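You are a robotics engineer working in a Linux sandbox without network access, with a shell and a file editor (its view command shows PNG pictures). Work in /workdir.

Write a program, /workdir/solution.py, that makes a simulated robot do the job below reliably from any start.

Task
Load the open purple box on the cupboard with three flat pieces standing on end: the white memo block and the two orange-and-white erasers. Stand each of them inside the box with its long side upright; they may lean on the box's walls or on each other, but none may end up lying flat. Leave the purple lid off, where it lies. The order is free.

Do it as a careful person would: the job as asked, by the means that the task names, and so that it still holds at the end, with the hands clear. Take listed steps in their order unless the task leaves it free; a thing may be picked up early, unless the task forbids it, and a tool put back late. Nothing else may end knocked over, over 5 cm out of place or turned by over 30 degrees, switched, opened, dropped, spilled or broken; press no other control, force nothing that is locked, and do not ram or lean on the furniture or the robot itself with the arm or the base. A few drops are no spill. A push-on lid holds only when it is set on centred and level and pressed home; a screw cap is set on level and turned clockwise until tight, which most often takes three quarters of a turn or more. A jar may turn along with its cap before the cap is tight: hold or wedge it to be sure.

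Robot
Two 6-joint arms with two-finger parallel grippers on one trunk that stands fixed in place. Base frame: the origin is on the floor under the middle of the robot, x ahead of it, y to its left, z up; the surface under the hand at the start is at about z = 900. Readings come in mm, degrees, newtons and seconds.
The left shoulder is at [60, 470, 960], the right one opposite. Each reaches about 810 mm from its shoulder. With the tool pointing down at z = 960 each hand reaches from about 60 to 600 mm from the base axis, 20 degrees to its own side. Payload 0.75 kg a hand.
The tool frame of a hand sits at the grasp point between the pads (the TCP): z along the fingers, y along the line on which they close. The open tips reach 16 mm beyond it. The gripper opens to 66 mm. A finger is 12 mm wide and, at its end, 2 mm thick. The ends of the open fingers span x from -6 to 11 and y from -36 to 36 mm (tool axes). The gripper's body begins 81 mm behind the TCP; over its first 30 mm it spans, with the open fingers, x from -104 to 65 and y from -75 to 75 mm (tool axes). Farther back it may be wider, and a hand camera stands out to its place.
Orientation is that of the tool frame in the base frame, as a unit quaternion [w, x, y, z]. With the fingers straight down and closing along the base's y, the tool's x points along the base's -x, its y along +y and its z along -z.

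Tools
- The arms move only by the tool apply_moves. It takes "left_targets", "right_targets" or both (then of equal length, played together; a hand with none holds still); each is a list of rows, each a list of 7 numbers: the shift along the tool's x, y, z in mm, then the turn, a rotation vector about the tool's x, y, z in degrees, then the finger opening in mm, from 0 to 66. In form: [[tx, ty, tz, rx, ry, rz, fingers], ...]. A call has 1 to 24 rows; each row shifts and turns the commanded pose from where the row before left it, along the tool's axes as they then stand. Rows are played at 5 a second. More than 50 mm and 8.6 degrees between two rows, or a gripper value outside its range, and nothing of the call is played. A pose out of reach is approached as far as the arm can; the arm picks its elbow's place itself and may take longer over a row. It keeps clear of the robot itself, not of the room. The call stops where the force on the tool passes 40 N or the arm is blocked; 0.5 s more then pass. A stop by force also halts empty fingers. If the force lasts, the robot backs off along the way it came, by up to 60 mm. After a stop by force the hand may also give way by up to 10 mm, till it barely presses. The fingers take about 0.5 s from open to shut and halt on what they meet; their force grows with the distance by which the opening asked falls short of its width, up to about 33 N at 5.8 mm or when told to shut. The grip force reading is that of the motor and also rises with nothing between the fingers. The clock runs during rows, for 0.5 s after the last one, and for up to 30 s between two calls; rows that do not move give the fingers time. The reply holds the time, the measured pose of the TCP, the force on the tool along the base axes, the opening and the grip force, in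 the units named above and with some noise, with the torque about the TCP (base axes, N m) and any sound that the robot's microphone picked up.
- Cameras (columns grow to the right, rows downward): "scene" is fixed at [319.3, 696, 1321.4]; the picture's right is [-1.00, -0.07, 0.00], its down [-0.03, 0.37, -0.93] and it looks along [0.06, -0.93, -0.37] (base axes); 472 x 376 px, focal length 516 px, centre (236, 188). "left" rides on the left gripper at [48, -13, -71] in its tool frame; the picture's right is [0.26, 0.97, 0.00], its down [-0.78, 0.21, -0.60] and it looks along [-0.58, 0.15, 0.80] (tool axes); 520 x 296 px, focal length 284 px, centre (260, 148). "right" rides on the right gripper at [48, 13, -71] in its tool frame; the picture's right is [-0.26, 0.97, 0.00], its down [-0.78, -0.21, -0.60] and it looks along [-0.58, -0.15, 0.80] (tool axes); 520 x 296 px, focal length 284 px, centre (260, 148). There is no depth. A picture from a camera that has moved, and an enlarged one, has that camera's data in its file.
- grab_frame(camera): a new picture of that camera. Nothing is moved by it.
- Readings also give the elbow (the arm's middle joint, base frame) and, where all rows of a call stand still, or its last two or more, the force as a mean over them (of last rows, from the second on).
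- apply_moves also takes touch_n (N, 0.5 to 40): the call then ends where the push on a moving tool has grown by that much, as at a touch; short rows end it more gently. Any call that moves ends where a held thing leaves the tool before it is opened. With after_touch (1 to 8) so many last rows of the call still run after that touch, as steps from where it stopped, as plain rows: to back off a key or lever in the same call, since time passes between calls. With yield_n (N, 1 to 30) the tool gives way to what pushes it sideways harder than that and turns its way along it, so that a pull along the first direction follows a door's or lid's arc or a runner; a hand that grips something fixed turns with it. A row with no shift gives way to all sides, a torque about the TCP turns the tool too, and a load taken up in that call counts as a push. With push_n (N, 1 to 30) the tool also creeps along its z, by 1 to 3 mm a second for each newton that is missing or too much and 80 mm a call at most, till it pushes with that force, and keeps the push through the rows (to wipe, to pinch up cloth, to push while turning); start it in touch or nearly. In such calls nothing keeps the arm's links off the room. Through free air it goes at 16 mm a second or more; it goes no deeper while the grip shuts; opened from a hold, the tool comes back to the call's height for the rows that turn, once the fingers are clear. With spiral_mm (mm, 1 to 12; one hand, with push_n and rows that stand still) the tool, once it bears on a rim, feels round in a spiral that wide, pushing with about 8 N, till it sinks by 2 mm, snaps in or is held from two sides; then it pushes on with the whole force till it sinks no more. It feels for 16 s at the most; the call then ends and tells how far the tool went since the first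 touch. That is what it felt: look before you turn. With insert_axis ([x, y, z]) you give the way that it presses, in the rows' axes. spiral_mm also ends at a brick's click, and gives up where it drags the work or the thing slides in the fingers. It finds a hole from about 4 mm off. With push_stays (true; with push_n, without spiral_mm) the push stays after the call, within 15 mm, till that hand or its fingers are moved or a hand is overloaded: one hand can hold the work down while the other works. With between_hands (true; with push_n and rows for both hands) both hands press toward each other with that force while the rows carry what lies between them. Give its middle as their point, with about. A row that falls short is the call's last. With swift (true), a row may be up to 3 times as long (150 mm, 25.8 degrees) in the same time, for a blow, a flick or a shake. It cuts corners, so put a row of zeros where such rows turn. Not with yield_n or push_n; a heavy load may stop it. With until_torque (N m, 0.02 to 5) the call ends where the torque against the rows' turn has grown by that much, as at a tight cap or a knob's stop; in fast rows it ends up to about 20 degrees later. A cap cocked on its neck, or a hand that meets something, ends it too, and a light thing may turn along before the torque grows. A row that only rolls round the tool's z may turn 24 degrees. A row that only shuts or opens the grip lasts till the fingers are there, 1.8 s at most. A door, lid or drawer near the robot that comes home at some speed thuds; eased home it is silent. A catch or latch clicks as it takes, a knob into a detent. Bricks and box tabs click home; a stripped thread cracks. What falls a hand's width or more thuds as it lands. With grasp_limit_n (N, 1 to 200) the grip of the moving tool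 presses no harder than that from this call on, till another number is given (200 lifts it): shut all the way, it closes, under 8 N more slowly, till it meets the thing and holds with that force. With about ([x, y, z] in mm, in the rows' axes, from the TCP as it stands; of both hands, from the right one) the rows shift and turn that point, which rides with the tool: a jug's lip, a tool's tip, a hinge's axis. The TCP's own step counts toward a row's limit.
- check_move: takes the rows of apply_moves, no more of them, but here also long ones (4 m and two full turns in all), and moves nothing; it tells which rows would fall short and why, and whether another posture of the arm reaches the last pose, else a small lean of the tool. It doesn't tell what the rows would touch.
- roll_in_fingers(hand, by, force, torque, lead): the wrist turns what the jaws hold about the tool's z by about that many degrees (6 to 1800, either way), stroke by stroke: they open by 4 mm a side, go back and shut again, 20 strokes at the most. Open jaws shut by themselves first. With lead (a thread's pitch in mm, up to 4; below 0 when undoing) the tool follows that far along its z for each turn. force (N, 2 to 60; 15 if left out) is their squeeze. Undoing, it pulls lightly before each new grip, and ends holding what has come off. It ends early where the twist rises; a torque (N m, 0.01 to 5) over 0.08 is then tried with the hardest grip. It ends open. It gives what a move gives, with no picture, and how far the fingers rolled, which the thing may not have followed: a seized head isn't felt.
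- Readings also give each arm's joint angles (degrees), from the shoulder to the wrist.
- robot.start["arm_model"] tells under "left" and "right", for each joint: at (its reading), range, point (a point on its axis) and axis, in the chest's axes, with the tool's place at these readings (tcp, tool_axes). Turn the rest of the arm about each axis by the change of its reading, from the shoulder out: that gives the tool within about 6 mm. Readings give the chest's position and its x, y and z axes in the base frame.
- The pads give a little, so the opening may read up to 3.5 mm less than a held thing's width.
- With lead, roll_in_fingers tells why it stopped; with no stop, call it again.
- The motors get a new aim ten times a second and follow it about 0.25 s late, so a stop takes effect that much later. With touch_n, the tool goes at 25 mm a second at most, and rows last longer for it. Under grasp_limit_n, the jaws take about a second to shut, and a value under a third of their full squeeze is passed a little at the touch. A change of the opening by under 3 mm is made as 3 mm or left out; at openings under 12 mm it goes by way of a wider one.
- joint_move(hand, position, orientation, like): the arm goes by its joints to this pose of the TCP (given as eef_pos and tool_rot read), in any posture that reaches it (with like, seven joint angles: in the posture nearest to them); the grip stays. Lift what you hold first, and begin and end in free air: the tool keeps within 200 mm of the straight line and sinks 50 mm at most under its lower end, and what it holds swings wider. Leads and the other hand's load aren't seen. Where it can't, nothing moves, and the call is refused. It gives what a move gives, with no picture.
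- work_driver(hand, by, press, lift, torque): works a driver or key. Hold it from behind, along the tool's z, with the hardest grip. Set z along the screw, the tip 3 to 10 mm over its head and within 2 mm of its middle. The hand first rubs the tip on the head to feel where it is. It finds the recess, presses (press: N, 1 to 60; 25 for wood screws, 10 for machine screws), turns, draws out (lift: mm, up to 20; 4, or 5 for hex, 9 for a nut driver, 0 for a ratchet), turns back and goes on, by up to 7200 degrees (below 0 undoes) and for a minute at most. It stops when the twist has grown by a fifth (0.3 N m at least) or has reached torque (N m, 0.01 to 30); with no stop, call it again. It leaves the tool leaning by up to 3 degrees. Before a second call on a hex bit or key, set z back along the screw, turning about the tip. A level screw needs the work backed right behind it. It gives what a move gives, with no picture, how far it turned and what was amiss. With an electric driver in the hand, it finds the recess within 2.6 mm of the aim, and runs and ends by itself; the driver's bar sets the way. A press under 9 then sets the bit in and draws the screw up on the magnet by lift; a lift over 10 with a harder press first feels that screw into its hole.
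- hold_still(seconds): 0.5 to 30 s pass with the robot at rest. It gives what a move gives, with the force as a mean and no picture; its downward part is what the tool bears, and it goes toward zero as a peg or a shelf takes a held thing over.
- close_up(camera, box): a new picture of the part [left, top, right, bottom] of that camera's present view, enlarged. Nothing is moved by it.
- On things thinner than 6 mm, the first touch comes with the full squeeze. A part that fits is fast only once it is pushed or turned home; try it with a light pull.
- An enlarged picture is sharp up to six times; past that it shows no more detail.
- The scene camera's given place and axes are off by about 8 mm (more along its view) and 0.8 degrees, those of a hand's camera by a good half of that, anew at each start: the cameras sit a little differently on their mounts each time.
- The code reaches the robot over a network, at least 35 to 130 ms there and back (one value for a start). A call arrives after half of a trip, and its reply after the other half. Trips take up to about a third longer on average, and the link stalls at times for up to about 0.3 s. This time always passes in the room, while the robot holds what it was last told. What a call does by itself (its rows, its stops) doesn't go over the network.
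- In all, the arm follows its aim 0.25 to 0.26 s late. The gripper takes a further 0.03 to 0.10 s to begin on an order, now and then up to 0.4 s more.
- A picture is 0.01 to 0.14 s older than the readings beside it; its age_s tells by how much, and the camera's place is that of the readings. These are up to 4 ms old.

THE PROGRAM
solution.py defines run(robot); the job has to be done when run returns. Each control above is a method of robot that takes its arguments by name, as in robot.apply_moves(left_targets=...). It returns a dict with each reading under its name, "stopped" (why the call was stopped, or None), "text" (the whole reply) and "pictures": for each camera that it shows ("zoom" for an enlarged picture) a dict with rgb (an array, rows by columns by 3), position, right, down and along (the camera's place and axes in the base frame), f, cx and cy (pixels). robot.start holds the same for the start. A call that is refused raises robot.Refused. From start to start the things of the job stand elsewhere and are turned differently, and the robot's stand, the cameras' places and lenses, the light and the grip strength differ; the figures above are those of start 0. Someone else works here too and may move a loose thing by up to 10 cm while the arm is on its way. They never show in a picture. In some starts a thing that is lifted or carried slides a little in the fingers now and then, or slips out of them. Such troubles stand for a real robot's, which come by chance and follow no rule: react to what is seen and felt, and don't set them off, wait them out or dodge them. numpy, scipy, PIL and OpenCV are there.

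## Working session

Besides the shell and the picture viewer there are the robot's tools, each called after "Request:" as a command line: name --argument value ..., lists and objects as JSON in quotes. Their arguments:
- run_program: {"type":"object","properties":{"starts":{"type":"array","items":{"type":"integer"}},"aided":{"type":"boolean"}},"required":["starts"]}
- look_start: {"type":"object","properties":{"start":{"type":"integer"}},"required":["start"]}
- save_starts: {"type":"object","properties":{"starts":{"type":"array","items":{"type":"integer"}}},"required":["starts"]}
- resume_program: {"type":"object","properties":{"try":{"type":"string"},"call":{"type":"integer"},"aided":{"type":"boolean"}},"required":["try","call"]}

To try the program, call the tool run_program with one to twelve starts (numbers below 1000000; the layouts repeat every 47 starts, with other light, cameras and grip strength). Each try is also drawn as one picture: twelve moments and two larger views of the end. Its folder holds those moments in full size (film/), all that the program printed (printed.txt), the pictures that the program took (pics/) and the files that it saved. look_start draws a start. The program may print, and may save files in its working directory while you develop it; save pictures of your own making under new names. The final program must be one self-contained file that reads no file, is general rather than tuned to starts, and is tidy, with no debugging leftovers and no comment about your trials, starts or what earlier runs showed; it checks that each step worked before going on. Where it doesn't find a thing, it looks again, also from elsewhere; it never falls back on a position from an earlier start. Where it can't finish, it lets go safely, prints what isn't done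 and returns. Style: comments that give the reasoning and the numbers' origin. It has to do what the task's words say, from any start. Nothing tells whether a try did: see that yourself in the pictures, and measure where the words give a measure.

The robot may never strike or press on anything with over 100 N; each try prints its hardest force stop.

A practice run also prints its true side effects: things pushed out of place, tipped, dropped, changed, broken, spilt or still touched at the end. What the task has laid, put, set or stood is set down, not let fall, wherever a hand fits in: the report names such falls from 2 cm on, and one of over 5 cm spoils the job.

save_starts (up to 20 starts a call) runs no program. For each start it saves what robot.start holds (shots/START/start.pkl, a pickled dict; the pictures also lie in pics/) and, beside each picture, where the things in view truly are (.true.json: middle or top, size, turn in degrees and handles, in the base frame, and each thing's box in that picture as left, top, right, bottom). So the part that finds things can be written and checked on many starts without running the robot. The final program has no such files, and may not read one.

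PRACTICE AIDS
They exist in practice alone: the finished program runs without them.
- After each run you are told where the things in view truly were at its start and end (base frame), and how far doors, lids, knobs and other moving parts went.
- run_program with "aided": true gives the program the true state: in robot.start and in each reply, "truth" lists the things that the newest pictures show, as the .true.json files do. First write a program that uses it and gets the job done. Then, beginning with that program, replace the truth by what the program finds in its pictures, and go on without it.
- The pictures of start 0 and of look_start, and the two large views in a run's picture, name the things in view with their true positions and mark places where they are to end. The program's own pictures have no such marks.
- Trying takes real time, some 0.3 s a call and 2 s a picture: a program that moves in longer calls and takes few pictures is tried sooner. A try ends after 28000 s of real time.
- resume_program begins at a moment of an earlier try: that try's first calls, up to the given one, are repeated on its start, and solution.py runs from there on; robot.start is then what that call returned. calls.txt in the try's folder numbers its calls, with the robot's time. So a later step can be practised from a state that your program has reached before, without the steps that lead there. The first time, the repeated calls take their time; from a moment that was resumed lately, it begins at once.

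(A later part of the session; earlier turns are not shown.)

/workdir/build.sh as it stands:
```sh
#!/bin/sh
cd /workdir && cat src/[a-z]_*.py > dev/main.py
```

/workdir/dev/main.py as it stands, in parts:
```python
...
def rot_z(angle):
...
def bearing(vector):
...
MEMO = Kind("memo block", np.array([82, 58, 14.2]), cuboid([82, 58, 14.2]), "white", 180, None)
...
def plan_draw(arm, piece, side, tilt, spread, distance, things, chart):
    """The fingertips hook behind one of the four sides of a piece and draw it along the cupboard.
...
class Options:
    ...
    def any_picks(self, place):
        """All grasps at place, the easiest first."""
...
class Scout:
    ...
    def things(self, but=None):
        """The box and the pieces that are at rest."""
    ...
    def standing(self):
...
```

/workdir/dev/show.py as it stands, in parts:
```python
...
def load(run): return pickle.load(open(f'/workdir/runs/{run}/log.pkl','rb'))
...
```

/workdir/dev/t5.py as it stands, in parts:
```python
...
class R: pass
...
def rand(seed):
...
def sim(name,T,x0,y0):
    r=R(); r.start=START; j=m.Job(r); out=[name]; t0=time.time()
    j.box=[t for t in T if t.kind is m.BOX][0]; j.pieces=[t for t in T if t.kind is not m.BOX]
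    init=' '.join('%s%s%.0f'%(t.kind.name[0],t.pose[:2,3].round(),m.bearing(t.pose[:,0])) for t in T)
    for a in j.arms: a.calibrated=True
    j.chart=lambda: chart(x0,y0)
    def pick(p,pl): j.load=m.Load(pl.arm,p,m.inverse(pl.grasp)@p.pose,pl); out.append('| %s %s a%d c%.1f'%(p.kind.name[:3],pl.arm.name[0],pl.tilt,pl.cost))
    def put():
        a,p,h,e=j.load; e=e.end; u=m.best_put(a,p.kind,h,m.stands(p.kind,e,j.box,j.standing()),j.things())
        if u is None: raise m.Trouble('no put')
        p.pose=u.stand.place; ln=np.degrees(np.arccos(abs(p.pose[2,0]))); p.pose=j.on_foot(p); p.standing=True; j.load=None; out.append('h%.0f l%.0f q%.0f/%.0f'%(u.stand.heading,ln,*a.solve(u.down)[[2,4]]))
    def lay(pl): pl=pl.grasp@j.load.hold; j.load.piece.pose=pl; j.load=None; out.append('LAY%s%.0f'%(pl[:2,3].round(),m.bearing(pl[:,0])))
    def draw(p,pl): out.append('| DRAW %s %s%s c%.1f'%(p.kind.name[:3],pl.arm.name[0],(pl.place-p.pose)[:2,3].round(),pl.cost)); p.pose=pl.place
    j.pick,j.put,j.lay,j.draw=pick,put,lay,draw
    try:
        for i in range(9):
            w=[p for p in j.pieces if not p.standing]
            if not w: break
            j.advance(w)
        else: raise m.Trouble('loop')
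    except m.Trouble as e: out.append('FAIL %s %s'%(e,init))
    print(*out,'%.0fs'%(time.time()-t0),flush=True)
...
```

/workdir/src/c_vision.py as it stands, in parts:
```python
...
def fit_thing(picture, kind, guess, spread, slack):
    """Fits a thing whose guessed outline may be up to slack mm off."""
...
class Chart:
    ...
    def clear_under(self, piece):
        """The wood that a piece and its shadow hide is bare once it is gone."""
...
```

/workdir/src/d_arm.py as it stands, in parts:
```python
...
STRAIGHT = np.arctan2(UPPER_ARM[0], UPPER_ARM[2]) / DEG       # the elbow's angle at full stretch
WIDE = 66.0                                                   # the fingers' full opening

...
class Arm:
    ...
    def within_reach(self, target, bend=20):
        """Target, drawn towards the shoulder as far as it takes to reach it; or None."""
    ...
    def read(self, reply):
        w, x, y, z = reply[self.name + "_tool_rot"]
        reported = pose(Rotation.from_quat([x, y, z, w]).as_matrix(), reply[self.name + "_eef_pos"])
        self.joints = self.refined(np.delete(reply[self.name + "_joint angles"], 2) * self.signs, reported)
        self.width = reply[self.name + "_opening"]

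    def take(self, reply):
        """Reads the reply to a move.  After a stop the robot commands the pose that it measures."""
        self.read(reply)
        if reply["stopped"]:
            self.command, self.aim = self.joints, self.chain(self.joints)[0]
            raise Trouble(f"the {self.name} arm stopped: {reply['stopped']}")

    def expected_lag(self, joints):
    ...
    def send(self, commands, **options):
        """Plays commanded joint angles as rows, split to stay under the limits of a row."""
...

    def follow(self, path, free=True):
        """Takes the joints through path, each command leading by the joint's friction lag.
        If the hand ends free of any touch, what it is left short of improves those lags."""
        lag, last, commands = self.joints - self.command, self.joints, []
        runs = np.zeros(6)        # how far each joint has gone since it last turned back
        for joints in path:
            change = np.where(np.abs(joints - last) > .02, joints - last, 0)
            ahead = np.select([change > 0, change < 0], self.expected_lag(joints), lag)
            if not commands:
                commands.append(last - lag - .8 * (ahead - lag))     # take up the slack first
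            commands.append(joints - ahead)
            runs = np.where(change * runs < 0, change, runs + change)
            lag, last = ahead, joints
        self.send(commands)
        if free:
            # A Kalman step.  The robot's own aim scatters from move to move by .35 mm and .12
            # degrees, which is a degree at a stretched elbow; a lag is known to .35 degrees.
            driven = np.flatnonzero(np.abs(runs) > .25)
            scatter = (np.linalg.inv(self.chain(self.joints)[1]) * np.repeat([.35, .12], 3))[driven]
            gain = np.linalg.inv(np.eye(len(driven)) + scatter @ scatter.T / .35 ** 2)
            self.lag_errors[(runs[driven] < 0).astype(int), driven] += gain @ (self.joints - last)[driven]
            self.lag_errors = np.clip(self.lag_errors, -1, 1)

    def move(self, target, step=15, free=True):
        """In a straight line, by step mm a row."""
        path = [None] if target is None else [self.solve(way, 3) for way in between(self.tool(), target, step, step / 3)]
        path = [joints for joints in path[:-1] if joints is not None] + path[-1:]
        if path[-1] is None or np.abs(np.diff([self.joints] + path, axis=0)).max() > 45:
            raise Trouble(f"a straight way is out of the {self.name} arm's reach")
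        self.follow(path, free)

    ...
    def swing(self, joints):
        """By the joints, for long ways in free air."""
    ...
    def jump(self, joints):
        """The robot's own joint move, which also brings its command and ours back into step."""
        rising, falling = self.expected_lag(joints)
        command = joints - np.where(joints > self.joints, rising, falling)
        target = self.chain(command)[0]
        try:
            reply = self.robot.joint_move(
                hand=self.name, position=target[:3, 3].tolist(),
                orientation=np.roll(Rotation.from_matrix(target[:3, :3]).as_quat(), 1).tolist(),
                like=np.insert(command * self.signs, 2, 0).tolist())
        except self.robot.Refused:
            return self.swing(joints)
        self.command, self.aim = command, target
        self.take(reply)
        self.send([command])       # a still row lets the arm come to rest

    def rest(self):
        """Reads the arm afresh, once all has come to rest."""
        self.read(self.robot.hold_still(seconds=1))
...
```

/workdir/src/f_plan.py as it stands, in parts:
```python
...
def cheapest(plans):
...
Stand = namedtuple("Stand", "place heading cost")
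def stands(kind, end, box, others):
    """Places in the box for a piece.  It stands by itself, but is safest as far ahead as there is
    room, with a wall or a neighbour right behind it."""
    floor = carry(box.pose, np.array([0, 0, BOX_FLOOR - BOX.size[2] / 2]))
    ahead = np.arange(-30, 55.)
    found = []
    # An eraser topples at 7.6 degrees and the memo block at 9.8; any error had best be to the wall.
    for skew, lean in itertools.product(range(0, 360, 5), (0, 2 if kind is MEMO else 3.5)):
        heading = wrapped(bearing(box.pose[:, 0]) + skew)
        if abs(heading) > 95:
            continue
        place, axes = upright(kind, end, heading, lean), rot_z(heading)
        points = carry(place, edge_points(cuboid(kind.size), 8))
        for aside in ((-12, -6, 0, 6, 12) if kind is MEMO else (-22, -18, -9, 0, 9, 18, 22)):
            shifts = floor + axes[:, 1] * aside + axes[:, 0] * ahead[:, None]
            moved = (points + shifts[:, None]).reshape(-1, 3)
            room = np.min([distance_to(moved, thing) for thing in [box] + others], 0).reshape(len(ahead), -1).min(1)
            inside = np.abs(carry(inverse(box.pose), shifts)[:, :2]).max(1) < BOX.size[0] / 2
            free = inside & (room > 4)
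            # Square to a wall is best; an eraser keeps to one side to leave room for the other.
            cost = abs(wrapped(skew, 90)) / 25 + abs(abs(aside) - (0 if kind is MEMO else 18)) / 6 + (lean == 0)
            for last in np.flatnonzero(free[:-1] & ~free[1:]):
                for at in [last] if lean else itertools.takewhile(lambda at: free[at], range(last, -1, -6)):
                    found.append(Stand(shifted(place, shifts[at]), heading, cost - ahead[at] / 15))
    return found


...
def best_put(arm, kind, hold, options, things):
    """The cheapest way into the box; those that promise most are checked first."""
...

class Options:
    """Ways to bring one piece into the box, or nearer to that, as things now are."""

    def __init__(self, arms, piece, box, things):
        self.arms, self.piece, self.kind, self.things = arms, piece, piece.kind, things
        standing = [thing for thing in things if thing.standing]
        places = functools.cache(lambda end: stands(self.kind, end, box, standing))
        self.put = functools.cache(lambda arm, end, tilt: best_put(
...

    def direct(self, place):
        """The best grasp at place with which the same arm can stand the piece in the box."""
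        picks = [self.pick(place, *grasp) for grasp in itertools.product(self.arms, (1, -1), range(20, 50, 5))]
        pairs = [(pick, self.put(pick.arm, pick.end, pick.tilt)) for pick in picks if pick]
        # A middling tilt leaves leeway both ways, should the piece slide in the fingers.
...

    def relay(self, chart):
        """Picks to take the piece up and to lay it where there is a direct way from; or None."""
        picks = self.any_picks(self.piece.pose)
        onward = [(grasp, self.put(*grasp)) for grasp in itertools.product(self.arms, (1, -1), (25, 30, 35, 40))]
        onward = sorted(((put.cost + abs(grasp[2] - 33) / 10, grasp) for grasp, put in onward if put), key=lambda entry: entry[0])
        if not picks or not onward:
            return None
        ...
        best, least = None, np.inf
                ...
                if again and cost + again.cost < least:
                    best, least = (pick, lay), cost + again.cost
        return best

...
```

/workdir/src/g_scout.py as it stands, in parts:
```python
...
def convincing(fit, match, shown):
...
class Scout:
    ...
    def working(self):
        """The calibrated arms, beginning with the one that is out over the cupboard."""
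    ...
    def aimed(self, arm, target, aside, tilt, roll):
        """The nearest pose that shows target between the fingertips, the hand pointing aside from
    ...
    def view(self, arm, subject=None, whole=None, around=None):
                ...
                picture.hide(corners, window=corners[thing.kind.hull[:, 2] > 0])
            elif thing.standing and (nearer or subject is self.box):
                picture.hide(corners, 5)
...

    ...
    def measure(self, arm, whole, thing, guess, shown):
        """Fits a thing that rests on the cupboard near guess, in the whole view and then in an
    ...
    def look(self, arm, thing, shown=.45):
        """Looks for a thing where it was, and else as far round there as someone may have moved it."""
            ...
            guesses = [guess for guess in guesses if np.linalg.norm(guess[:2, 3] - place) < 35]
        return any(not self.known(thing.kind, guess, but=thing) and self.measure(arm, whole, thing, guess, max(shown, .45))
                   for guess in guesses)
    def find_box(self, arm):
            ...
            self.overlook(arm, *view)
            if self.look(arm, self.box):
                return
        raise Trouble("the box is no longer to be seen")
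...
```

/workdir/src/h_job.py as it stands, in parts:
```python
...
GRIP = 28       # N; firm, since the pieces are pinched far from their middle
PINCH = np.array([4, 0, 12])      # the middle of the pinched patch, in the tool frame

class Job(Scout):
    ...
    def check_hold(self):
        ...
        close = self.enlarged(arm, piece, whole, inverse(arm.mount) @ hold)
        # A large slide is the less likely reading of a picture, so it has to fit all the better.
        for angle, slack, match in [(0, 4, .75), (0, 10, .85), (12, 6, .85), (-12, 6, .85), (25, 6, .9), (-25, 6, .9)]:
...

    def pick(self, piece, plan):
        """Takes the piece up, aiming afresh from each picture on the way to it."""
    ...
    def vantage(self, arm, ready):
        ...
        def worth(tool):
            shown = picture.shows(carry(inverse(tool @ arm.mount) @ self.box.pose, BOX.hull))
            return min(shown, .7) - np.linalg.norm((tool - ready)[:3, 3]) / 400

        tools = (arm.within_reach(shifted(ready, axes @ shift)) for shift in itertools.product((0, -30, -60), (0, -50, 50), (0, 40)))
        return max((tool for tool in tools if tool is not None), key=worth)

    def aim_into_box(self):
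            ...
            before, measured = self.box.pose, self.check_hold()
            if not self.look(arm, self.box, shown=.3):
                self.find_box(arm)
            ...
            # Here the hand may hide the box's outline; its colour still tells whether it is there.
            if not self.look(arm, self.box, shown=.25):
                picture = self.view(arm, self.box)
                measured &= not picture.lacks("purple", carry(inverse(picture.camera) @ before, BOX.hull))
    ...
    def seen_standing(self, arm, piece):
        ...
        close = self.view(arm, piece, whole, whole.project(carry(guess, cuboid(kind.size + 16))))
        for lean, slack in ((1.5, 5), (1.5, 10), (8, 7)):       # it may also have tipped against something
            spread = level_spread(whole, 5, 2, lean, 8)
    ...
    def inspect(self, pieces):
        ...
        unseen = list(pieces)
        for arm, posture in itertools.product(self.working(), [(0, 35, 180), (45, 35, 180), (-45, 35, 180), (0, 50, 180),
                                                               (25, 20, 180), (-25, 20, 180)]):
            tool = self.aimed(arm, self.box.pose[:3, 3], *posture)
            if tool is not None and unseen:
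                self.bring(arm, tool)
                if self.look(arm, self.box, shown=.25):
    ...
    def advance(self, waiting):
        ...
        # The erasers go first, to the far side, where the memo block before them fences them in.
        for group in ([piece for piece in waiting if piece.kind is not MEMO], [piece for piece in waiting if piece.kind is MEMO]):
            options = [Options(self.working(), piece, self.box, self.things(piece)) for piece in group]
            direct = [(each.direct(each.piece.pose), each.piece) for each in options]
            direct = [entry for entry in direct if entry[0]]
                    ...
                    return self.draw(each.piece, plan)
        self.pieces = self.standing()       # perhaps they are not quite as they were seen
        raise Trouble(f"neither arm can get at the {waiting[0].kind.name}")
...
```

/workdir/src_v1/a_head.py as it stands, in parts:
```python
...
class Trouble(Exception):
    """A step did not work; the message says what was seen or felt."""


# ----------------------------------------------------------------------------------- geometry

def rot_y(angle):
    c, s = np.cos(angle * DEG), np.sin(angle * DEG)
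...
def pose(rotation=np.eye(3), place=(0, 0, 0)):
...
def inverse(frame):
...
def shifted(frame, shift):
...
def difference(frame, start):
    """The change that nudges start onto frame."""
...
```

View /workdir/pics/m2.png

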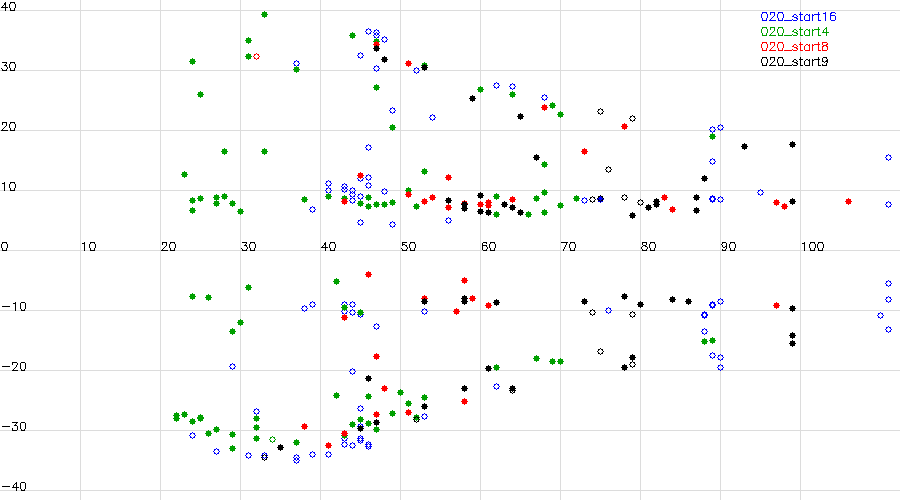

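```bash
cd /workdir; cp -r src src_v2; python3 - <<'E'
def sub(p,old,new,n=1):
    s=open(p).read(); assert s.count(old)==n,(p,old,s.count(old)); open(p,'w').write(s.replace(old,new))
sub('src/a_head.py','''    """A step did not work; the message says what was seen or felt."""
''','''    """A step did not work; the message says what was seen or felt."""


class Overload(Trouble):
    """A move was stopped by the force reading."""
''')
p='src/d_arm.py'
sub(p,'''        self.width = reply[self.name + "_opening"]
''','''        self.width, self.force = reply[self.name + "_opening"], np.linalg.norm(reply[self.name + "_ft_force"])
''')
sub(p,'''            raise Trouble(f"the {self.name} arm stopped: {reply['stopped']}")
''','''            raise (Overload if "force" in reply["stopped"] else Trouble)(f"the {self.name} arm {reply['stopped']}")
''')
sub(p,'''    def follow(self, path, free=True):
        """Takes the joints through path, each command leading by the joint's friction lag.
''','''    def lead(self, path, free=False):
        """Takes the joints through path, each command leading by the joint's friction lag.
''')
sub(p,'''    def move(self, target, step=15, free=True):
''','''    def inch(self, joints):
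        """One step in which shoulder and elbow first both rise and then both sink.  That way their
        friction reads as some 10 N, so anything much above that is a real touch."""
        lift = np.minimum(self.joints - joints, 0)[1:3] - .6
        for goal in (joints + np.r_[0, lift, 0, -lift.sum(), 0], joints):
            self.lead([goal])
            if self.force > 32:
                raise Trouble(f"the {self.name} hand has met something")

    def follow(self, path, free=True):
        """Like lead.  When a stretched elbow turns against the shoulder, their friction alone can
        read as the 40 N that stop a move; the stretched part of the way is then gone in steps."""
        try:
            self.lead(path, free)
        except Overload:
            if self.joints[2] > STRETCHED:
                raise
            for joints in path[np.argmin(np.abs(path - self.joints).sum(1)):]:
                if min(joints[2], self.joints[2]) < STRETCHED:
                    self.inch(joints)
                else:
                    self.lead([joints])

    def move(self, target, step=15, free=True):
''')
sub(p,'''WIDE = 66.0   ''','''STRETCHED = 55                                                # under this, friction can read as over 30 N
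WIDE = 66.0   ''')
sub(p,'''                like=np.insert(command * self.signs, 2, 0).tolist())
        except self.robot.Refused:
            return self.swing(joints)
        self.command, self.aim = command, target
        self.take(reply)
        self.send([command])       # a still row lets the arm come to rest
''','''                like=np.insert(command * self.signs, 2, 0).tolist())
            self.command, self.aim = command, target
            self.take(reply)
            self.send([command])       # a still row lets the arm come to rest
        except (self.robot.Refused, Overload) as refusal:
            if isinstance(refusal, Overload) and self.joints[2] > STRETCHED:
                raise
            self.swing(joints)
''')
p='src/h_job.py'
s=open(p).read()
old=s[s.index("        # A large slide is the less likely reading"):s.index("    def pick(self, piece, plan)")]
sub(p,old,'''        best, before = .68, inverse(arm.mount) @ hold
        for angle, slack in [(0, 1), (0, 4), (0, 10), (12, 6), (-12, 6), (25, 6), (-25, 6)]:
            guess = inverse(arm.mount) @ pose(rot_y(angle), PINCH - rot_y(angle) @ PINCH) @ hold
            rough = fit_thing(whole, kind, guess, spread, slack)
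            fit = rough and fit_thing(close, kind, rough.seen, spread, min(slack, 2))
            if convincing(fit, best, .4):
                # A large slide is the less likely reading of a picture, so it has to fit all the better.
                worth = fit.match - np.abs(difference(fit.seen, before)).max() / 100
                if worth > best:
                    best, self.load = worth, self.load._replace(hold=arm.mount @ fit.seen)
            if best > .88:
                break
        return self.load.hold is not hold

''')
sub(p,'''            return min(shown, .7) - np.linalg.norm((tool - ready)[:3, 3]) / 400

        tools = (arm.within_reach(shifted(ready, axes @ shift)) for shift in itertools.product((0, -30, -60), (0, -50, 50), (0, 40)))
''','''            return min(shown, .6) - np.linalg.norm((tool - ready)[:3, 3]) / 700

        shifts = itertools.product((0, -30, -60), (0, -45, 45, -90, 90), (0, 40))
        tools = (arm.within_reach(shifted(ready, axes @ shift)) for shift in shifts)
''')
sub(p,"if not self.look(arm, self.box, shown=.3):","if not self.look(arm, self.box, shown=.2):")
sub(p,"            if not self.look(arm, self.box, shown=.25):\n                picture","            if not self.look(arm, self.box, shown=.2):\n                picture")
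sub(p,"for lean, slack in ((1.5, 5), (1.5, 10), (8, 7)):","for lean, slack in ((1.5, 2), (1.5, 5), (1.5, 10), (8, 7)):")
sub(p,'''        for arm, posture in itertools.product(self.working(), [(0, 35, 180), (45, 35, 180), (-45, 35, 180), (0, 50, 180),
                                                               (25, 20, 180), (-25, 20, 180)]):
            tool = self.aimed(arm, self.box.pose[:3, 3], *posture)
            if tool is not None and unseen:
''','''        for arm, aside in itertools.product(self.working(), (0, 40, -40, 20, -20)):
            # From as steeply above as the arm can reach.
            tools = (self.aimed(arm, self.box.pose[:3, 3], aside, tilt, 180) for tilt in range(35, 75, 5))
            tool = next((tool for tool in tools if tool is not None), None)
            if tool is not None and unseen:
''')
p='src/g_scout.py'
sub(p,"elif thing.standing and (nearer or subject is self.box):","elif thing.standing and (nearer or subject is self.box or subject.standing):")
sub(p,"            if self.look(arm, self.box):\n                return","            if self.look(arm, self.box, shown=.3):\n                return")
sub(p,"self.measure(arm, whole, thing, guess, max(shown, .45))","self.measure(arm, whole, thing, guess, max(shown, .35))")
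E
./build.sh; cd dev; export OMP_NUM_THREADS=1; python3 t7.py '020_*' | sed 's/np.float64//g' | cut -c1-220
```

```text
020_start16 57 eras True [(0.86), (0.75), (0.8), (0.75), (0.72), (0.77), (0.65), (0.61), (0.8), (0.75), (0.3), (0.57), (0.69), (0.75)] [-0.4  0.   0.1 -0.9 -1.3 -0.7] vs old [ 0.  -0.  -0.   0.1  0.   0. ]
020_start16 67 eras True [(0.9), (0.84), (0.92), (0.83), (0.87), (0.86), (0.64), (0.64), (0.96), (0.85), (0.6), (0.65), (0.51), (0.93)] [ 0.   0.1 -0.1 -0.1 -0.5 -0.8] vs old [-0.   0.3  0.  -0.7  0.  -0.4]
020_start16 146 memo True [(0.81), (0.75), (0.93), (0.97)] [ 1.1 -0.2  1.6  0.2  3.1  0.2] vs old [ 0.  0. -0.  0. -0. -0.]
020_start16 157 memo True [(0.47), (0.44), (0.95), (0.99)] [-5.3 -0.   7.2  0.2  2.9 -0.1] vs old [ 0.  0. -0. -0.  0.  0.]
020_start4 46 eras True [(0.73), (0.89), (0.7), (0.89), (0.72), (0.88), (0.39), (0.48), (0.73), (0.88), (0.3), (0.32), (0.72), (0.88)] [-0.4  1.1  0.9  0.2  0.1  0.5] vs old [ 0.1 -0.  -0.1  0.   0.   0.1]
020_start4 69 eras True [(0.96), (0.78), (0.98), (0.78), (0.96), (0.78), (0.96), (0.78), (0.96), (0.78), (0.65), (0.67), (0.28), (0.78)] [-0.9 -2.1  1.3  0.1 -0.3 -0.2] vs old [-0.   0.   0.  -0.1 -0.  -0. ]
020_start4 78 eras True [(0.86), (0.98)] [-0.2  0.2  0.3 -0.3 -0.1 -0.1] vs old [ 9.3  0.8 -8.1  2.5 15.6  1.3]
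020_start4 94 memo True [(0.88), (0.83), (0.88), (0.83), (0.88), (0.83), (0.64), (0.62), (0.88), (0.83), (0.87), (0.83), (0.64), (0.58)] [-0.1 -0.1  0.1 -0.1 -0.1  0.2] vs old [ 0. -0. -0.  0.  0. -0.]
020_start4 97 memo True [(0.52), (0.65), (0.97), (1.0)] [ 0.2  0.1  6.4 -0.1  8.   0.1] vs old [-0.  0.  0. -0.  0. -0.]
020_start4 101 memo True [(0.91), (0.88), (0.91), (0.88)] [-0.  -0.1  0.1 -0.   0.1 -0.1] vs old [-0.  0. -0.  0. -0. -0.]
020_start4 113 memo True [(0.83), (0.83), (0.83), (0.83), (0.83), (0.83), (0.63), (0.6), (0.83), (0.83), (0.83), (0.83), (0.65), (0.59)] [-0.1 -0.1  0.1 -0.2 -0.1  0.3] vs old [ 0.  0. -0.  0.  0.  0.]
020_start4 120 memo True [(0.1), (0.06), (0.84), (0.87), (0.13), (0.2), (0.8), (0.72), (0.15), (0.32), (0.95), (0.98), (0.39), (0.52)] [-1.5 -0.1 11.5  0.3 11.9 -0. ] vs old [ 2.5 -0.3 15.8 -2.6 22.2  9.4]
020_start4 140 memo True [(0.78), (0.79), (0.79), (0.79), (0.66), (0.63), (0.69), (0.73), (0.67), (0.65), (0.32), (0.7), (0.47), (0.78)] [-0.3  0.1 -0.1  0.1 -0.1 -0.2] vs old []
020_start4 142 memo True [(0.85), (0.83), (0.85), (0.83), (0.85), (0.83), (0.62), (0.57), (0.69), (0.7), (0.58), (0.8), (0.63), (0.74)] [-0.4  0.   0.  -0.  -0.1 -0.1] vs old [-17.   -6.1 -36.6  -0.7 -25.1  -1.2]
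020_start4 154 memo True [(0.85), (0.85), (0.85), (0.85), (0.85), (0.85), (0.65), (0.65), (0.85), (0.85), (0.14), (0.16), (0.85), (0.85)] [ 0.1 -0.  -0.  -0.1 -0.   0.1] vs old [-0.  0.  0.  0. -0.  0.]
020_start8 47 eras True [(0.7), (0.86), (0.78), (0.84), (0.78), (0.86), (0.75), (0.87), (0.75), (0.84), None, (0.77), (0.85)] [-0.7  0.5  0.4 -0.1 -0.1  0.1] vs old [ 0. -0. -0.  0.  0.  0.]
020_start8 70 eras True [(0.92), (0.89), (0.94), (0.9), (0.92), (0.89), (0.94), (0.9), (0.94), (0.89), None, (0.43), (0.87)] [-2.6  1.2  3.  -0.3 -0.8  0.2] vs old [ 0.1 -0.  -0.1 -0.1  0.  -0.1]
020_start8 72 eras True [(0.87), (0.89), (0.92), (0.9), (0.7), (0.73), (0.77), (0.58), (0.7), (0.73), None, (0.7), (0.73)] [ 2.6 -0.7 -1.4 -0.   3.2 -0.3] vs old [ 1.3 -0.6 -1.9 -1.   0.4 -0.7]
020_start9 55 eras True [(0.82), (0.73), (0.87), (0.77), (0.9), (0.73), (0.88), (0.74), (0.46), (0.69), None, (0.44), (0.51)] [ 0.4 -0.2  0.2 -0.4  0.  -0.8] vs old [-0.5  1.8 13.8 -0.9 13.3 -0.1]
020_start9 88 eras True [(0.76), (0.78), (0.76), (0.8), (0.75), (0.8), (0.52), (0.51), (0.75), (0.8), (0.51), (0.41), (0.76), (0.8)] [-0.4 -0.1  0.4 -0.4 -0.3 -0.4] vs old [ 0.  -0.  -0.   0.1  0.   0. ]
020_start9 100 eras True [(0.85), (0.86), (0.84), (0.84), (0.84), (0.88), (0.86), (0.83), (0.84), (0.82), (0.8), (0.57), (0.84), (0.87)] [-1.3  0.4  1.9 -0.2 -0.3 -0.8] vs old [-0. -0.  0. -0. -0. -0.]
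020_start9 102 eras True [(0.71), (0.94)] [ 0.6 -0.1 -0.8  0.   0.2  0.2] vs old [-0.6  0.6  1.6 -1.1  2.3 -0.7]
020_start9 125 memo True [(0.81), (0.77), (0.81), (0.77), (0.81), (0.77), (0.68), (0.71), (0.81), (0.77), (0.61), (0.67), (0.42), (0.77)] [ 0.1  0.1  0.1 -0.2  0.  -0.1] vs old [-0.   0.   0.  -0.1  0.  -0. ]
68 holds 0 failed; mean match 0.913
```

```bash
cd /workdir; cat > /tmp/sub.py <<'E'
def sub(p,old,new,n=1):
    p='/workdir/src/'+p; s=open(p).read(); assert s.count(old)==n,(p,old,s.count(old)); open(p,'w').write(s.replace(old,new))
def cut(p,a,b):
    s=open('/workdir/src/'+p).read(); i=s.index(a); return s[i:s.index(b,i)]
E
cp /tmp/sub.py dev/sub.py; cd dev; python3 - <<'E'
from sub import *
p='f_plan.py'
sub(p,"ahead = np.arange(-30, 55.)","ahead = np.arange(-38, 55.)")
sub(p,'''                    found.append(Stand(shifted(place, shifts[at]), heading, cost - ahead[at] / 15))
''','''                    # An eraser in the near half would be in the way of the memo block.
                    hinders = 0 if kind is MEMO else max(0, 5 - ahead[at]) / 5
                    found.append(Stand(shifted(place, shifts[at]), heading, cost + hinders - ahead[at] / 15))
''')
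sub(p,cut(p,'''        pairs = [(pick, self.put(pick.arm''','''    def relay('''),'''        plans = [pick._replace(cost=pick.cost + self.onward(pick.arm, pick.end, pick.tilt)) for pick in picks if pick]
        return cheapest(plan for plan in plans if plan.cost < np.inf)

''')
sub(p,'''    def direct(self, place):''','''    def onward(self, arm, end, tilt):
        """The cost of standing the piece in the box with this grasp; infinite if it can't be done."""
        put = self.put(arm, end, tilt)
        if put is None:
            return np.inf
        # A piece that sags in the fingers is held as if it had been taken with more tilt.
        sagged = self.put(arm, end, tilt + 10)
        return .7 * put.cost + .3 * (sagged.cost if sagged else put.cost + 8) + abs(tilt - 33) / 10

    def direct(self, place):''')
sub(p,cut(p,'''        onward = [(grasp, self.put(*grasp))''','''        if not picks or not onward'''),'''        onward = [(self.onward(*grasp), grasp) for grasp in itertools.product(self.arms, (1, -1), (25, 30, 35, 40))]
        onward = sorted((entry for entry in onward if entry[0] < np.inf), key=lambda entry: entry[0])
''')
E
python3 - <<'E'
s=open('/workdir/dev/t5.py').read()
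s=s.replace("""        if u is None: raise m.Trouble('no put')
""","""        if u is None: raise m.Trouble('no put')
        sg=m.pose(m.rot_y(8),m.PINCH-m.rot_y(8)@m.PINCH+(0,0,4))@h
        v=m.best_put(a,p.kind,sg,m.stands(p.kind,e,j.box,j.standing()),j.things())
        if v is None: out.append('SAGFAIL')
        out.append('@%.0f'%(m.rot_z(u.stand.heading)[:,0]@(u.stand.place-j.box.pose)[:3,3]))
""").replace("out=[name]","out=[name,'box%s'%[t for t in T if t.kind is m.BOX][0].pose[:2,3].round()]")
open('/workdir/dev/t5.py','w').write(s)
E
cd ..; ./build.sh; cd dev; export OMP_NUM_THREADS=1; (python3 t5.py s 0 1 3 4 6 7 8 9 > /tmp/a.txt & python3 t5.py s 10 11 12 13 15 16 17 18 19 > /tmp/b.txt; wait); cat /tmp/a.txt /tmp/b.txt
```

```text
0 box[ 540. -116.] | era r a40 c0.8 @33 h77 l4 q75/49 | era l a35 c12.1 SAGFAIL @8 h-58 l0 q23/41 | mem l a25 c12.3 SAGFAIL @-16 h-23 l0 q32/44 26s
1 box[621. -45.] | era r a35 c1.3 @33 h34 l4 q42/36 | era r a35 c1.6 @16 h49 l4 q53/33 | mem l a40 c1.5 LAY[460. 110.]60 | mem r a35 c0.8 @-6 h44 l2 q62/27 35s
3 box[576. -11.] | era r a35 c1.3 @32 h69 l4 q47/44 | era l a35 c3.0 @28 h-26 l0 q43/37 | DRAW mem l[-12.  38.] c3.1 | mem l a30 c0.3 @13 h-31 l2 q58/26 33s
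4 box[639.   8.] | era l a35 c4.1 @11 h-29 l0 q41/33 | era l a35 c4.9 @4 h-54 l0 q44/34 | mem l a35 c2.1 @-19 h-44 l2 q51/32 24s
6 box[499.  42.] | era l a35 c0.3 @36 h-81 l4 q72/45 | era l a35 c0.4 @35 h9 l4 q64/61 | DRAW mem l[-36.  18.] c-0.2 | mem l a35 c-1.0 @18 h-81 l2 q74/47 36s
7 box[544.  50.] | era l a35 c0.3 @35 h-63 l4 q69/33 | era l a35 c1.1 @32 h17 l4 q47/70 | mem l a35 c-0.7 @17 h-68 l2 q70/38 35s
8 box[640.  99.] | era l a35 c1.0 @36 h-37 l4 q51/32 | era l a35 c1.6 @19 h-52 l4 q58/35 | mem l a35 c0.7 @-8 h-37 l2 q70/23 27s
9 box[560.  88.] | era l a35 c0.3 @36 h-3 l4 q63/46 | era r a35 c10.1 @14 h57 l0 q30/38 | mem l a35 c-0.3 @35 h-93 l2 q48/69 28s
10 box[509.  33.] | era r a35 c0.7 @35 h19 l4 q51/45 | era r a35 c1.3 @17 h9 l4 q53/53 | mem l a35 c0.8 @-5 h14 l2 q50/74 27s
11 box[561. -46.] | era r a35 c0.3 @35 h73 l4 q51/48 | era l a35 c2.6 @22 h-37 l0 q44/32 | mem l a30 c1.4 @-14 h-17 l2 q51/43 21s
12 box[633. 139.] | era l a35 c0.3 @35 h-7 l4 q56/39 | era l a35 c1.3 @17 h-17 l4 q67/29 | mem l a35 c0.7 @-5 h-12 l2 q74/30 25s
13 box[557. -22.] | era r a35 c0.4 @35 h48 l4 q60/28 | era l a35 c1.3 @36 h-42 l4 q43/35 | mem l a40 c3.5 @-12 h-37 l2 q60/35 22s
15 box[590.  28.] | era l a35 c0.9 @36 h-17 l4 q45/42 | era l a35 c1.7 @19 h-2 l4 q45/54 | mem l a35 c0.7 @-8 h-17 l2 q62/38 29s
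16 box[ 661. -133.] | era r a30 c0.9 @35 h13 l4 q56/29 | era r a35 c1.4 @17 h3 l4 q55/41 | mem r a35 c0.8 @-5 h8 l2 q62/36 22s
17 box[617. -23.] | era r a30 c2.1 @35 h53 l4 q42/33 | era l a35 c6.4 @16 h-47 l0 q35/35 | mem l a30 c2.6 @-20 h-17 l2 q44/41 30s
18 box[681. -62.] | era r a35 c6.3 @18 h41 l0 q27/40 | era l a20 c0.0 LAY[490.  50.]-100 | era r a35 c7.1 @-0 h41 l4 q34/41 | mem l a20 c0.0 LAY[400.  80.]20 | mem r a30 c2.5 @-27 h61 l2 q44/45 41s
19 box[491.  78.] | era l a35 c0.3 @36 h-91 l4 q70/57 | era l a35 c0.4 @35 h-1 l4 q82/46 | DRAW mem l[-57.  57.] c1.1 | mem l a30 c-0.9 @18 h-91 l2 q78/58 37s
```

```bash
cd /workdir/dev; python3 - <<'E'
from sub import *
p='f_plan.py'
sub(p,'''class Options:''','''# Taking a piece up, and laying it down again where there is a direct way from.
Relay = namedtuple("Relay", "pick lay cost")


class Options:''')
sub(p,'''        """Picks to take the piece up and to lay it where there is a direct way from; or None."""''','''        """The best Relay, or None."""''')
sub(p,'''                    best, least = (pick, lay), cost + again.cost
''','''                    least = cost + again.cost
                    best = Relay(pick, lay, least)
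''')
p='h_job.py'
sub(p,cut(p,'''            direct = [(each.direct(each.piece.pose)''','''        self.pieces = self.standing()       # perhaps'''),'''            plans = [(each.direct(each.piece.pose), each.piece, 0) for each in options]
            if not any(plan and plan.cost < 2 * DETOUR for plan, _, _ in plans):
                for each in options:
                    chart = chart or self.chart()
                    chart.clear_under(each.piece)
                    plans.append((each.relay(chart) or each.draw(chart), each.piece, DETOUR))
            plan, piece, _ = min(plans, key=lambda entry: entry[0].cost + entry[2] if entry[0] else np.inf)
            if isinstance(plan, Pick):
                self.pick(piece, plan)
                return self.put()
            if isinstance(plan, Relay):
                self.pick(piece, plan.pick)
                return self.lay(plan.lay)
            if isinstance(plan, Draw):
                return self.draw(piece, plan)
''')
sub(p,'''PINCH = np.array''','''DETOUR = 3      # the cost of handling a piece twice: as much as an elbow that is 24 degrees too straight
PINCH = np.array''')
E
cd ..; ./build.sh; cd dev; export OMP_NUM_THREADS=1; (python3 t5.py s 0 9  > /tmp/a.txt & python3 t5.py s 17 18 > /tmp/b.txt; wait); cat /tmp/a.txt /tmp/b.txt; (python3 t5.py r $(seq 0 2 67) > /tmp/ra.txt 2>&1 &); (python3 t5.py r $(seq 1 2 67) > /tmp/rb.txt 2>&1 &) ; sleep 400; cat /tmp/ra.txt /tmp/rb.txt
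```

```text
Traceback (most recent call last):
  File "/workdir/dev/t5.py", line 54, in <module>
    for s in map(int,sys.argv[2:]): sim('r%d'%s,*rand(s))
                                    ~~~^^^^^^^^^^^^^^^^^^
  File "/workdir/dev/t5.py", line 46, in sim
    j.advance(w)
    ~~~~~~~~~^^^
  File "/workdir/dev/main.py", line 1692, in advance
    plan, piece, _ = min(plans, key=lambda entry: entry[0].cost + entry[2] if entry[0] else np.inf)
                     ~~~^^^^^^^^^^^^^^^^^^^^^^^^^^^^^^^^^^^^^^^^^^^^^^^^^^^^^^^^^^^^^^^^^^^^^^^^^^^
ValueError: min() iterable argument is empty
Traceback (most recent call last):
  File "/workdir/dev/t5.py", line 54, in <module>
    for s in map(int,sys.argv[2:]): sim('r%d'%s,*rand(s))
                                    ~~~^^^^^^^^^^^^^^^^^^
  File "/workdir/dev/t5.py", line 46, in sim
    j.advance(w)
    ~~~~~~~~~^^^
  File "/workdir/dev/main.py", line 1692, in advance
    plan, piece, _ = min(plans, key=lambda entry: entry[0].cost + entry[2] if entry[0] else np.inf)
                     ~~~^^^^^^^^^^^^^^^^^^^^^^^^^^^^^^^^^^^^^^^^^^^^^^^^^^^^^^^^^^^^^^^^^^^^^^^^^^^
ValueError: min() iterable argument is emptyTraceback (most recent call last):
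  File "/workdir/dev/t5.py", line 52, in <module>
    for s in (map(int,sys.argv[2:]) if sys.argv[2:] else SH): sim(str(s),*layout(s))
                                                              ~~~^^^^^^^^^^^^^^^^^^^
  File "/workdir/dev/t5.py", line 46, in sim
    j.advance(w)
    ~~~~~~~~~^^^
  File "/workdir/dev/main.py", line 1692, in advance
    plan, piece, _ = min(plans, key=lambda entry: entry[0].cost + entry[2] if entry[0] else np.inf)
                     ~~~^^^^^^^^^^^^^^^^^^^^^^^^^^^^^^^^^^^^^^^^^^^^^^^^^^^^^^^^^^^^^^^^^^^^^^^^^^^
ValueError: min() iterable argument is empty
Traceback (most recent call last):
  File "/workdir/dev/t5.py", line 52, in <module>
    for s in (map(int,sys.argv[2:]) if sys.argv[2:] else SH): sim(str(s),*layout(s))
                                                              ~~~^^^^^^^^^^^^^^^^^^^
  File "/workdir/dev/t5.py", line 46, in sim
    j.advance(w)
    ~~~~~~~~~^^^
  File "/workdir/dev/main.py", line 1692, in advance
    plan, piece, _ = min(plans, key=lambda entry: entry[0].cost + entry[2] if entry[0] else np.inf)
                     ~~~^^^^^^^^^^^^^^^^^^^^^^^^^^^^^^^^^^^^^^^^^^^^^^^^^^^^^^^^^^^^^^^^^^^^^^^^^^^
ValueError: min() iterable argument is empty
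```

```bash
cd /workdir/dev; python3 - <<'E'
from sub import *
p='h_job.py'
sub(p,'''        for group in ([piece for piece in waiting if piece.kind is not MEMO], [piece for piece in waiting if piece.kind is MEMO]):
''','''        for _, group in itertools.groupby(sorted(waiting, key=lambda piece: piece.kind.name), lambda piece: piece.kind.name):
''')
E
cd ..; ./build.sh; cd dev; export OMP_NUM_THREADS=1; (python3 t5.py s 0 9  > /tmp/a.txt & python3 t5.py s 17 18 > /tmp/b.txt; wait); cat /tmp/a.txt /tmp/b.txt; (python3 t5.py r $(seq 0 2 67) > /tmp/ra.txt 2>&1 &); (python3 t5.py r $(seq 1 2 67) > /tmp/rb.txt 2>&1 &) ; sleep 420; cat /tmp/ra.txt /tmp/rb.txt
```

```text
0 box[ 540. -116.] | era r a40 c0.8 @33 h77 l4 q75/49 | era l a25 c0.0 LAY[430. -70.]140 | era r a35 c0.7 @36 h-8 l4 q76/51 | mem l a25 c5.1 @16 h-48 l2 q34/26 47s
9 box[560.  88.] | era l a35 c0.3 @36 h-3 l4 q63/46 | era r a20 c0.0 LAY[ 430. -130.]120 | era l a35 c0.4 @35 h-93 l4 q55/66 | mem l a35 c-1.0 @18 h-3 l2 q70/45 53s
17 box[617. -23.] | era r a30 c2.1 @35 h53 l4 q42/33 | era l a15 c0.2 LAY[430. 110.]40 | era r a35 c1.9 @15 h53 l4 q46/37 | mem l a25 c3.5 SAGFAIL @33 h-37 l2 q30/28 64s
18 box[681. -62.] | era r a35 c6.3 @18 h41 l0 q27/40 | era l a20 c0.0 LAY[490.  50.]-100 | era r a35 c7.1 @-0 h41 l4 q34/41 | mem l a20 c0.0 LAY[400.  80.]20 | mem r a30 c2.5 @-27 h61 l2 q44/45 62s
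r0 box[ 551. -115.] | era r a35 c0.4 @36 h22 l4 q82/23 | era r a40 c2.0 @18 h12 l4 q82/35 | mem r a35 c0.7 @-4 h17 l2 q91/27 30s
r2 box[577.   9.] | era l a35 c1.2 @31 h-71 l4 q45/46 | era l a35 c1.7 @29 h-11 l4 q45/48 | mem l a35 c2.5 @-7 h-46 l2 q68/24 40s
r4 box[501.  62.] | era l a35 c0.3 @35 h-8 l4 q74/44 | era l a35 c0.8 @34 h-93 l4 q71/57 | mem l a35 c-0.9 @17 h-8 l2 q79/44 39s
r6 box[621.  77.] | era l a35 c0.8 @35 h-54 l4 q46/40 | era l a35 c1.4 @17 h-44 l4 q59/30 | mem l a35 c0.7 @-8 h-54 l2 q66/33 34s
r8 box[492.  27.] | era r a35 c0.4 @36 h12 l4 q53/50 | era r a35 c1.1 @31 h92 l4 q53/56 | mem l a35 c-1.1 @29 h-93 l2 q61/58 27s
r10 box[630. 143.] | era l a35 c0.3 @35 h-46 l4 q62/32 | era l a35 c1.3 @17 h-36 l4 q71/24 | mem l a35 c0.7 @-8 h-46 l2 q78/27 26s
r12 box[570.  23.] | era l a35 c1.3 @33 h-80 l4 q45/54 | era l a35 c1.4 @32 h-5 l4 q48/51 | mem l a30 c1.2 @16 h5 l2 q42/61 25s
r14 box[621. -11.] | era r a35 c2.7 @16 h38 l0 q47/29 | era l a35 c6.6 @16 h-47 l0 q35/35 | mem r a40 c4.9 @-5 h33 l2 q43/42 45s
r16 box[506.  62.] | era l a35 c0.4 @36 h-20 l4 q81/30 | era r a35 c1.2 @35 h70 l4 q46/40 | DRAW mem l[-22.  33.] c2.0 | mem l a35 c-1.0 @18 h-20 l2 q84/31 36s
r18 box[643. -23.] | era r a30 c4.6 @24 h44 l4 q38/31 | era r a30 c4.8 @26 h24 l4 q36/35 | DRAW mem l[-45.  40.] c7.8 | mem l a20 c0.0 LAY[460.  80.]-120 | mem r a30 c2.4 @-8 h54 l2 q51/32 44s
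r20 box[646.  18.] | era l a35 c4.8 @11 h-41 l0 q40/32 | era l a35 c5.8 @4 h-66 l0 q35/47 FAIL neither arm can get at the memo block m[728. 129.]-91 e[408.  67.]80 e[476. -71.]155 b[646.  18.]34 24s
r22 box[554.  68.] | era l a35 c0.4 @36 h-9 l4 q62/43 | era l a30 c2.0 @34 h-94 l4 q51/66 | mem l a35 c0.7 @17 h-9 l2 q71/41 32s
r1 box[597. -32.] | era r a35 c1.1 @35 h14 l4 q45/44 | era l a30 c4.3 @6 h-51 l4 q45/30 FAIL neither arm can get at the memo block m[628. 230.]52 e[355.  34.]152 e[488. -40.]-162 b[597. -32.]-166 18s
r3 box[620.   3.] | era l a30 c4.0 @24 h-29 l4 q42/31 | era r a30 c4.5 @25 h56 l4 q37/36 | mem l a40 c1.2 LAY[490.  50.]-100 | mem r a30 c2.1 @-15 h16 l2 q49/39 37s
r5 box[533.  69.] | era l a35 c0.4 @36 h-67 l4 q71/37 | era r a35 c2.2 @24 h43 l0 q46/30 | mem l a35 c-1.0 @18 h-67 l2 q77/36 22s
r7 box[558.  78.] | era l a35 c0.3 @36 h10 l4 q47/63 | era l a40 c3.0 @33 h-75 l4 q63/49 | mem l a35 c-1.0 @18 h10 l2 q55/62 30s
r9 box[558. -47.] | era r a35 c0.3 @35 h23 l4 q66/31 | era l a30 c2.6 @33 h-57 l4 q43/31 | mem l a35 c3.0 @-14 h-67 l2 q53/39 22s
r11 box[542. -19.] | era r a35 c0.5 @36 h84 l4 q48/55 | era l a35 c1.8 @30 h-81 l4 q44/52 FAIL neither arm can get at the memo block m[635.  99.]50 e[555. 205.]-176 e[373. -62.]-7 b[542. -19.]174 24s
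r13 box[ 638. -152.] | era r a35 c0.4 @36 h1 l4 q58/41 | era r a35 c1.3 @29 h76 l4 q49/60 | mem r a35 c-0.3 @17 h-9 l2 q54/53 22s
r15 box[656. -38.] | era r a30 c4.9 @25 h51 l4 q34/37 | era l a20 c0.0 LAY[400. 140.]80 | era r a35 c6.3 @27 h31 l0 q32/36 | mem r a30 c2.1 @-15 h11 l2 q46/41 56s
r17 box[ 527. -108.] | era r a35 c0.3 @36 h-32 l4 q53/79 | era l a30 c4.1 @19 h-47 l4 q32/34 | mem l a30 c1.6 @-3 h-42 l2 q48/28 19s
r19 box[597.  10.] | era l a35 c1.3 @31 h-33 l4 q44/35 | era l a35 c1.8 @15 h-13 l4 q45/45 | mem l a30 c1.0 @-10 h-23 l2 q64/29 31s
r21 box[508.  27.] | era r a35 c0.3 @35 h62 l4 q60/31 | era l a35 c0.7 @36 h-28 l4 q71/30 | DRAW mem l[-58.  15.] c0.6 | mem l a35 c-0.6 @19 h-38 l2 q80/20 42s
r23 box[632.  86.] | era l a35 c0.9 @35 h-39 l4 q51/32 | era l a35 c1.4 @17 h-49 l4 q59/31 | mem l a35 c0.7 @-5 h-44 l2 q67/27 33s
r25 box[522.   9.] | era r a35 c0.3 @35 h35 l4 q60/30 | era l a35 c0.7 @36 h-55 l4 q67/26 | mem l a35 c-0.7 @19 h-65 l2 q69/33 36s
r27 box[618. 164.] | era l a35 c0.3 @36 h11 l4 q61/50 | era l a35 c0.4 @35 h-79 l4 q56/61 | mem l a35 c-1.0 @18 h11 l2 q63/52 25s
```

```bash
cd /workdir/dev; sleep 200; cat /tmp/ra.txt /tmp/rb.txt | grep -c . ; cat /tmp/ra.txt /tmp/rb.txt | grep FAIL | cut -c1-330; cat > t10.py <<'E'
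"why does the planner fail"
import t5; from t5 import *
def why(j,w):
    p=w[0]; o=m.Options(j.working(),p,j.box,j.things(p))
    print('picks',[(k.arm.name[0],k.end,k.tilt,round(k.cost,1)) for k in o.any_picks(p.pose)])
    print('onward',[(a.name[0],e,t,round(o.onward(a,e,t),1)) for a in o.arms for e in (1,) for t in range(20,50,5)])
    c=j.chart(); c.clear_under(p)
    for side in range(4):
        for d in (40,80,120):
            pl=m.cheapest(m.plan_draw(a,p,side,t,s,d,o.things,c) for a in o.arms for t in (10,20,30,35,40,45) for s in (.7,.35))
            if pl: print('draw',side,d,pl.arm.name[0],round(pl.cost,1),pl.place[:2,3].round(),len(o.any_picks(pl.place)),bool(o.direct(pl.place)))
    print([ (t.pose[:3,3].round(),round(m.bearing(t.pose[:,2]))) for t in j.standing()])
adv=m.Job.advance
def a(j,w):
    ps=list(j.pieces)
    try: return adv(j,w)
    except m.Trouble: j.pieces=ps; why(j,w); raise
m.Job.advance=a
for s in map(int,sys.argv[1:]): sim('r%d'%s,*rand(s))
E
OMP_NUM_THREADS=1 python3 t10.py 1 11 20
```

```text
37
r20 box[646.  18.] | era l a35 c4.8 @11 h-41 l0 q40/32 | era l a35 c5.8 @4 h-66 l0 q35/47 FAIL neither arm can get at the memo block m[728. 129.]-91 e[408.  67.]80 e[476. -71.]155 b[646.  18.]34 24s
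r28 box[571. -31.] | era r a35 c0.5 @36 h25 l4 q56/34 | era l a30 c2.2 @34 h-60 l4 q41/34 FAIL neither arm can get at the memo block m[654. 159.]-84 e[479. 143.]119 e[379. -22.]-168 b[571. -31.]-65 25s
r1 box[597. -32.] | era r a35 c1.1 @35 h14 l4 q45/44 | era l a30 c4.3 @6 h-51 l4 q45/30 FAIL neither arm can get at the memo block m[628. 230.]52 e[355.  34.]152 e[488. -40.]-162 b[597. -32.]-166 18s
r11 box[542. -19.] | era r a35 c0.5 @36 h84 l4 q48/55 | era l a35 c1.8 @30 h-81 l4 q44/52 FAIL neither arm can get at the memo block m[635.  99.]50 e[555. 205.]-176 e[373. -62.]-7 b[542. -19.]174 24s
r37 box[646.   3.] | era l a35 c8.5 @13 h-33 l0 q28/39 | era l a40 c13.4 @0 h-43 l0 q30/44 FAIL neither arm can get at the memo block m[675. 124.]-105 e[402.  41.]-106 e[402. -51.]-178 b[646.   3.]-3 58s
picks []
onward [('l', 1, 20, inf), ('l', 1, 25, np.float64(2.5)), ('l', 1, 30, np.float64(2.2)), ('l', 1, 35, np.float64(2.7)), ('l', 1, 40, np.float64(5.5)), ('l', 1, 45, np.float64(7.6)), ('r', 1, 20, inf), ('r', 1, 25, np.float64(1.0)), ('r', 1, 30, np.float64(0.5)), ('r', 1, 35, np.float64(0.5)), ('r', 1, 40, np.float64(1.3)), ('r', 1, 45, np.float64(2.4))]
[(array([614., -24., 935.]), 129), (array([634., -42., 935.]), -166)]
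r1 box[597. -32.] | era r a35 c1.1 @35 h14 l4 q45/44 | era l a30 c4.3 @6 h-51 l4 q45/30 FAIL neither arm can get at the memo block m[628. 230.]52 e[355.  34.]152 e[488. -40.]-162 b[597. -32.]-166 45s
picks []
onward [('l', 1, 20, inf), ('l', 1, 25, np.float64(-0.5)), ('l', 1, 30, np.float64(-0.8)), ('l', 1, 35, np.float64(-0.3)), ('l', 1, 40, np.float64(1.4)), ('l', 1, 45, np.float64(4.6)), ('r', 1, 20, inf), ('r', 1, 25, np.float64(-1.0)), ('r', 1, 30, np.float64(-1.4)), ('r', 1, 35, np.float64(-1.1)), ('r', 1, 40, np.float64(-0.0)), ('r', 1, 45, np.float64(1.1))]
[(array([529., -50., 935.]), 99), (array([537.,  16., 935.]), -96)]
r11 box[542. -19.] | era r a35 c0.5 @36 h84 l4 q48/55 | era l a35 c1.8 @30 h-81 l4 q44/52 FAIL neither arm can get at the memo block m[635.  99.]50 e[555. 205.]-176 e[373. -62.]-7 b[542. -19.]174 65s
picks []
onward [('l', 1, 20, inf), ('l', 1, 25, np.float64(2.1)), ('l', 1, 30, np.float64(1.8)), ('l', 1, 35, np.float64(2.2)), ('l', 1, 40, np.float64(5.1)), ('l', 1, 45, np.float64(7.4)), ('r', 1, 20, inf), ('r', 1, 25, inf), ('r', 1, 30, inf), ('r', 1, 35, inf), ('r', 1, 40, inf), ('r', 1, 45, inf)]
[(array([666.,  24., 935.]), 139), (array([631.,   7., 935.]), 114)]
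r20 box[646.  18.] | era l a35 c4.8 @11 h-41 l0 q40/32 | era l a35 c5.8 @4 h-66 l0 q35/47 FAIL neither arm can get at the memo block m[728. 129.]-91 e[408.  67.]80 e[476. -71.]155 b[646.  18.]34 48s
```

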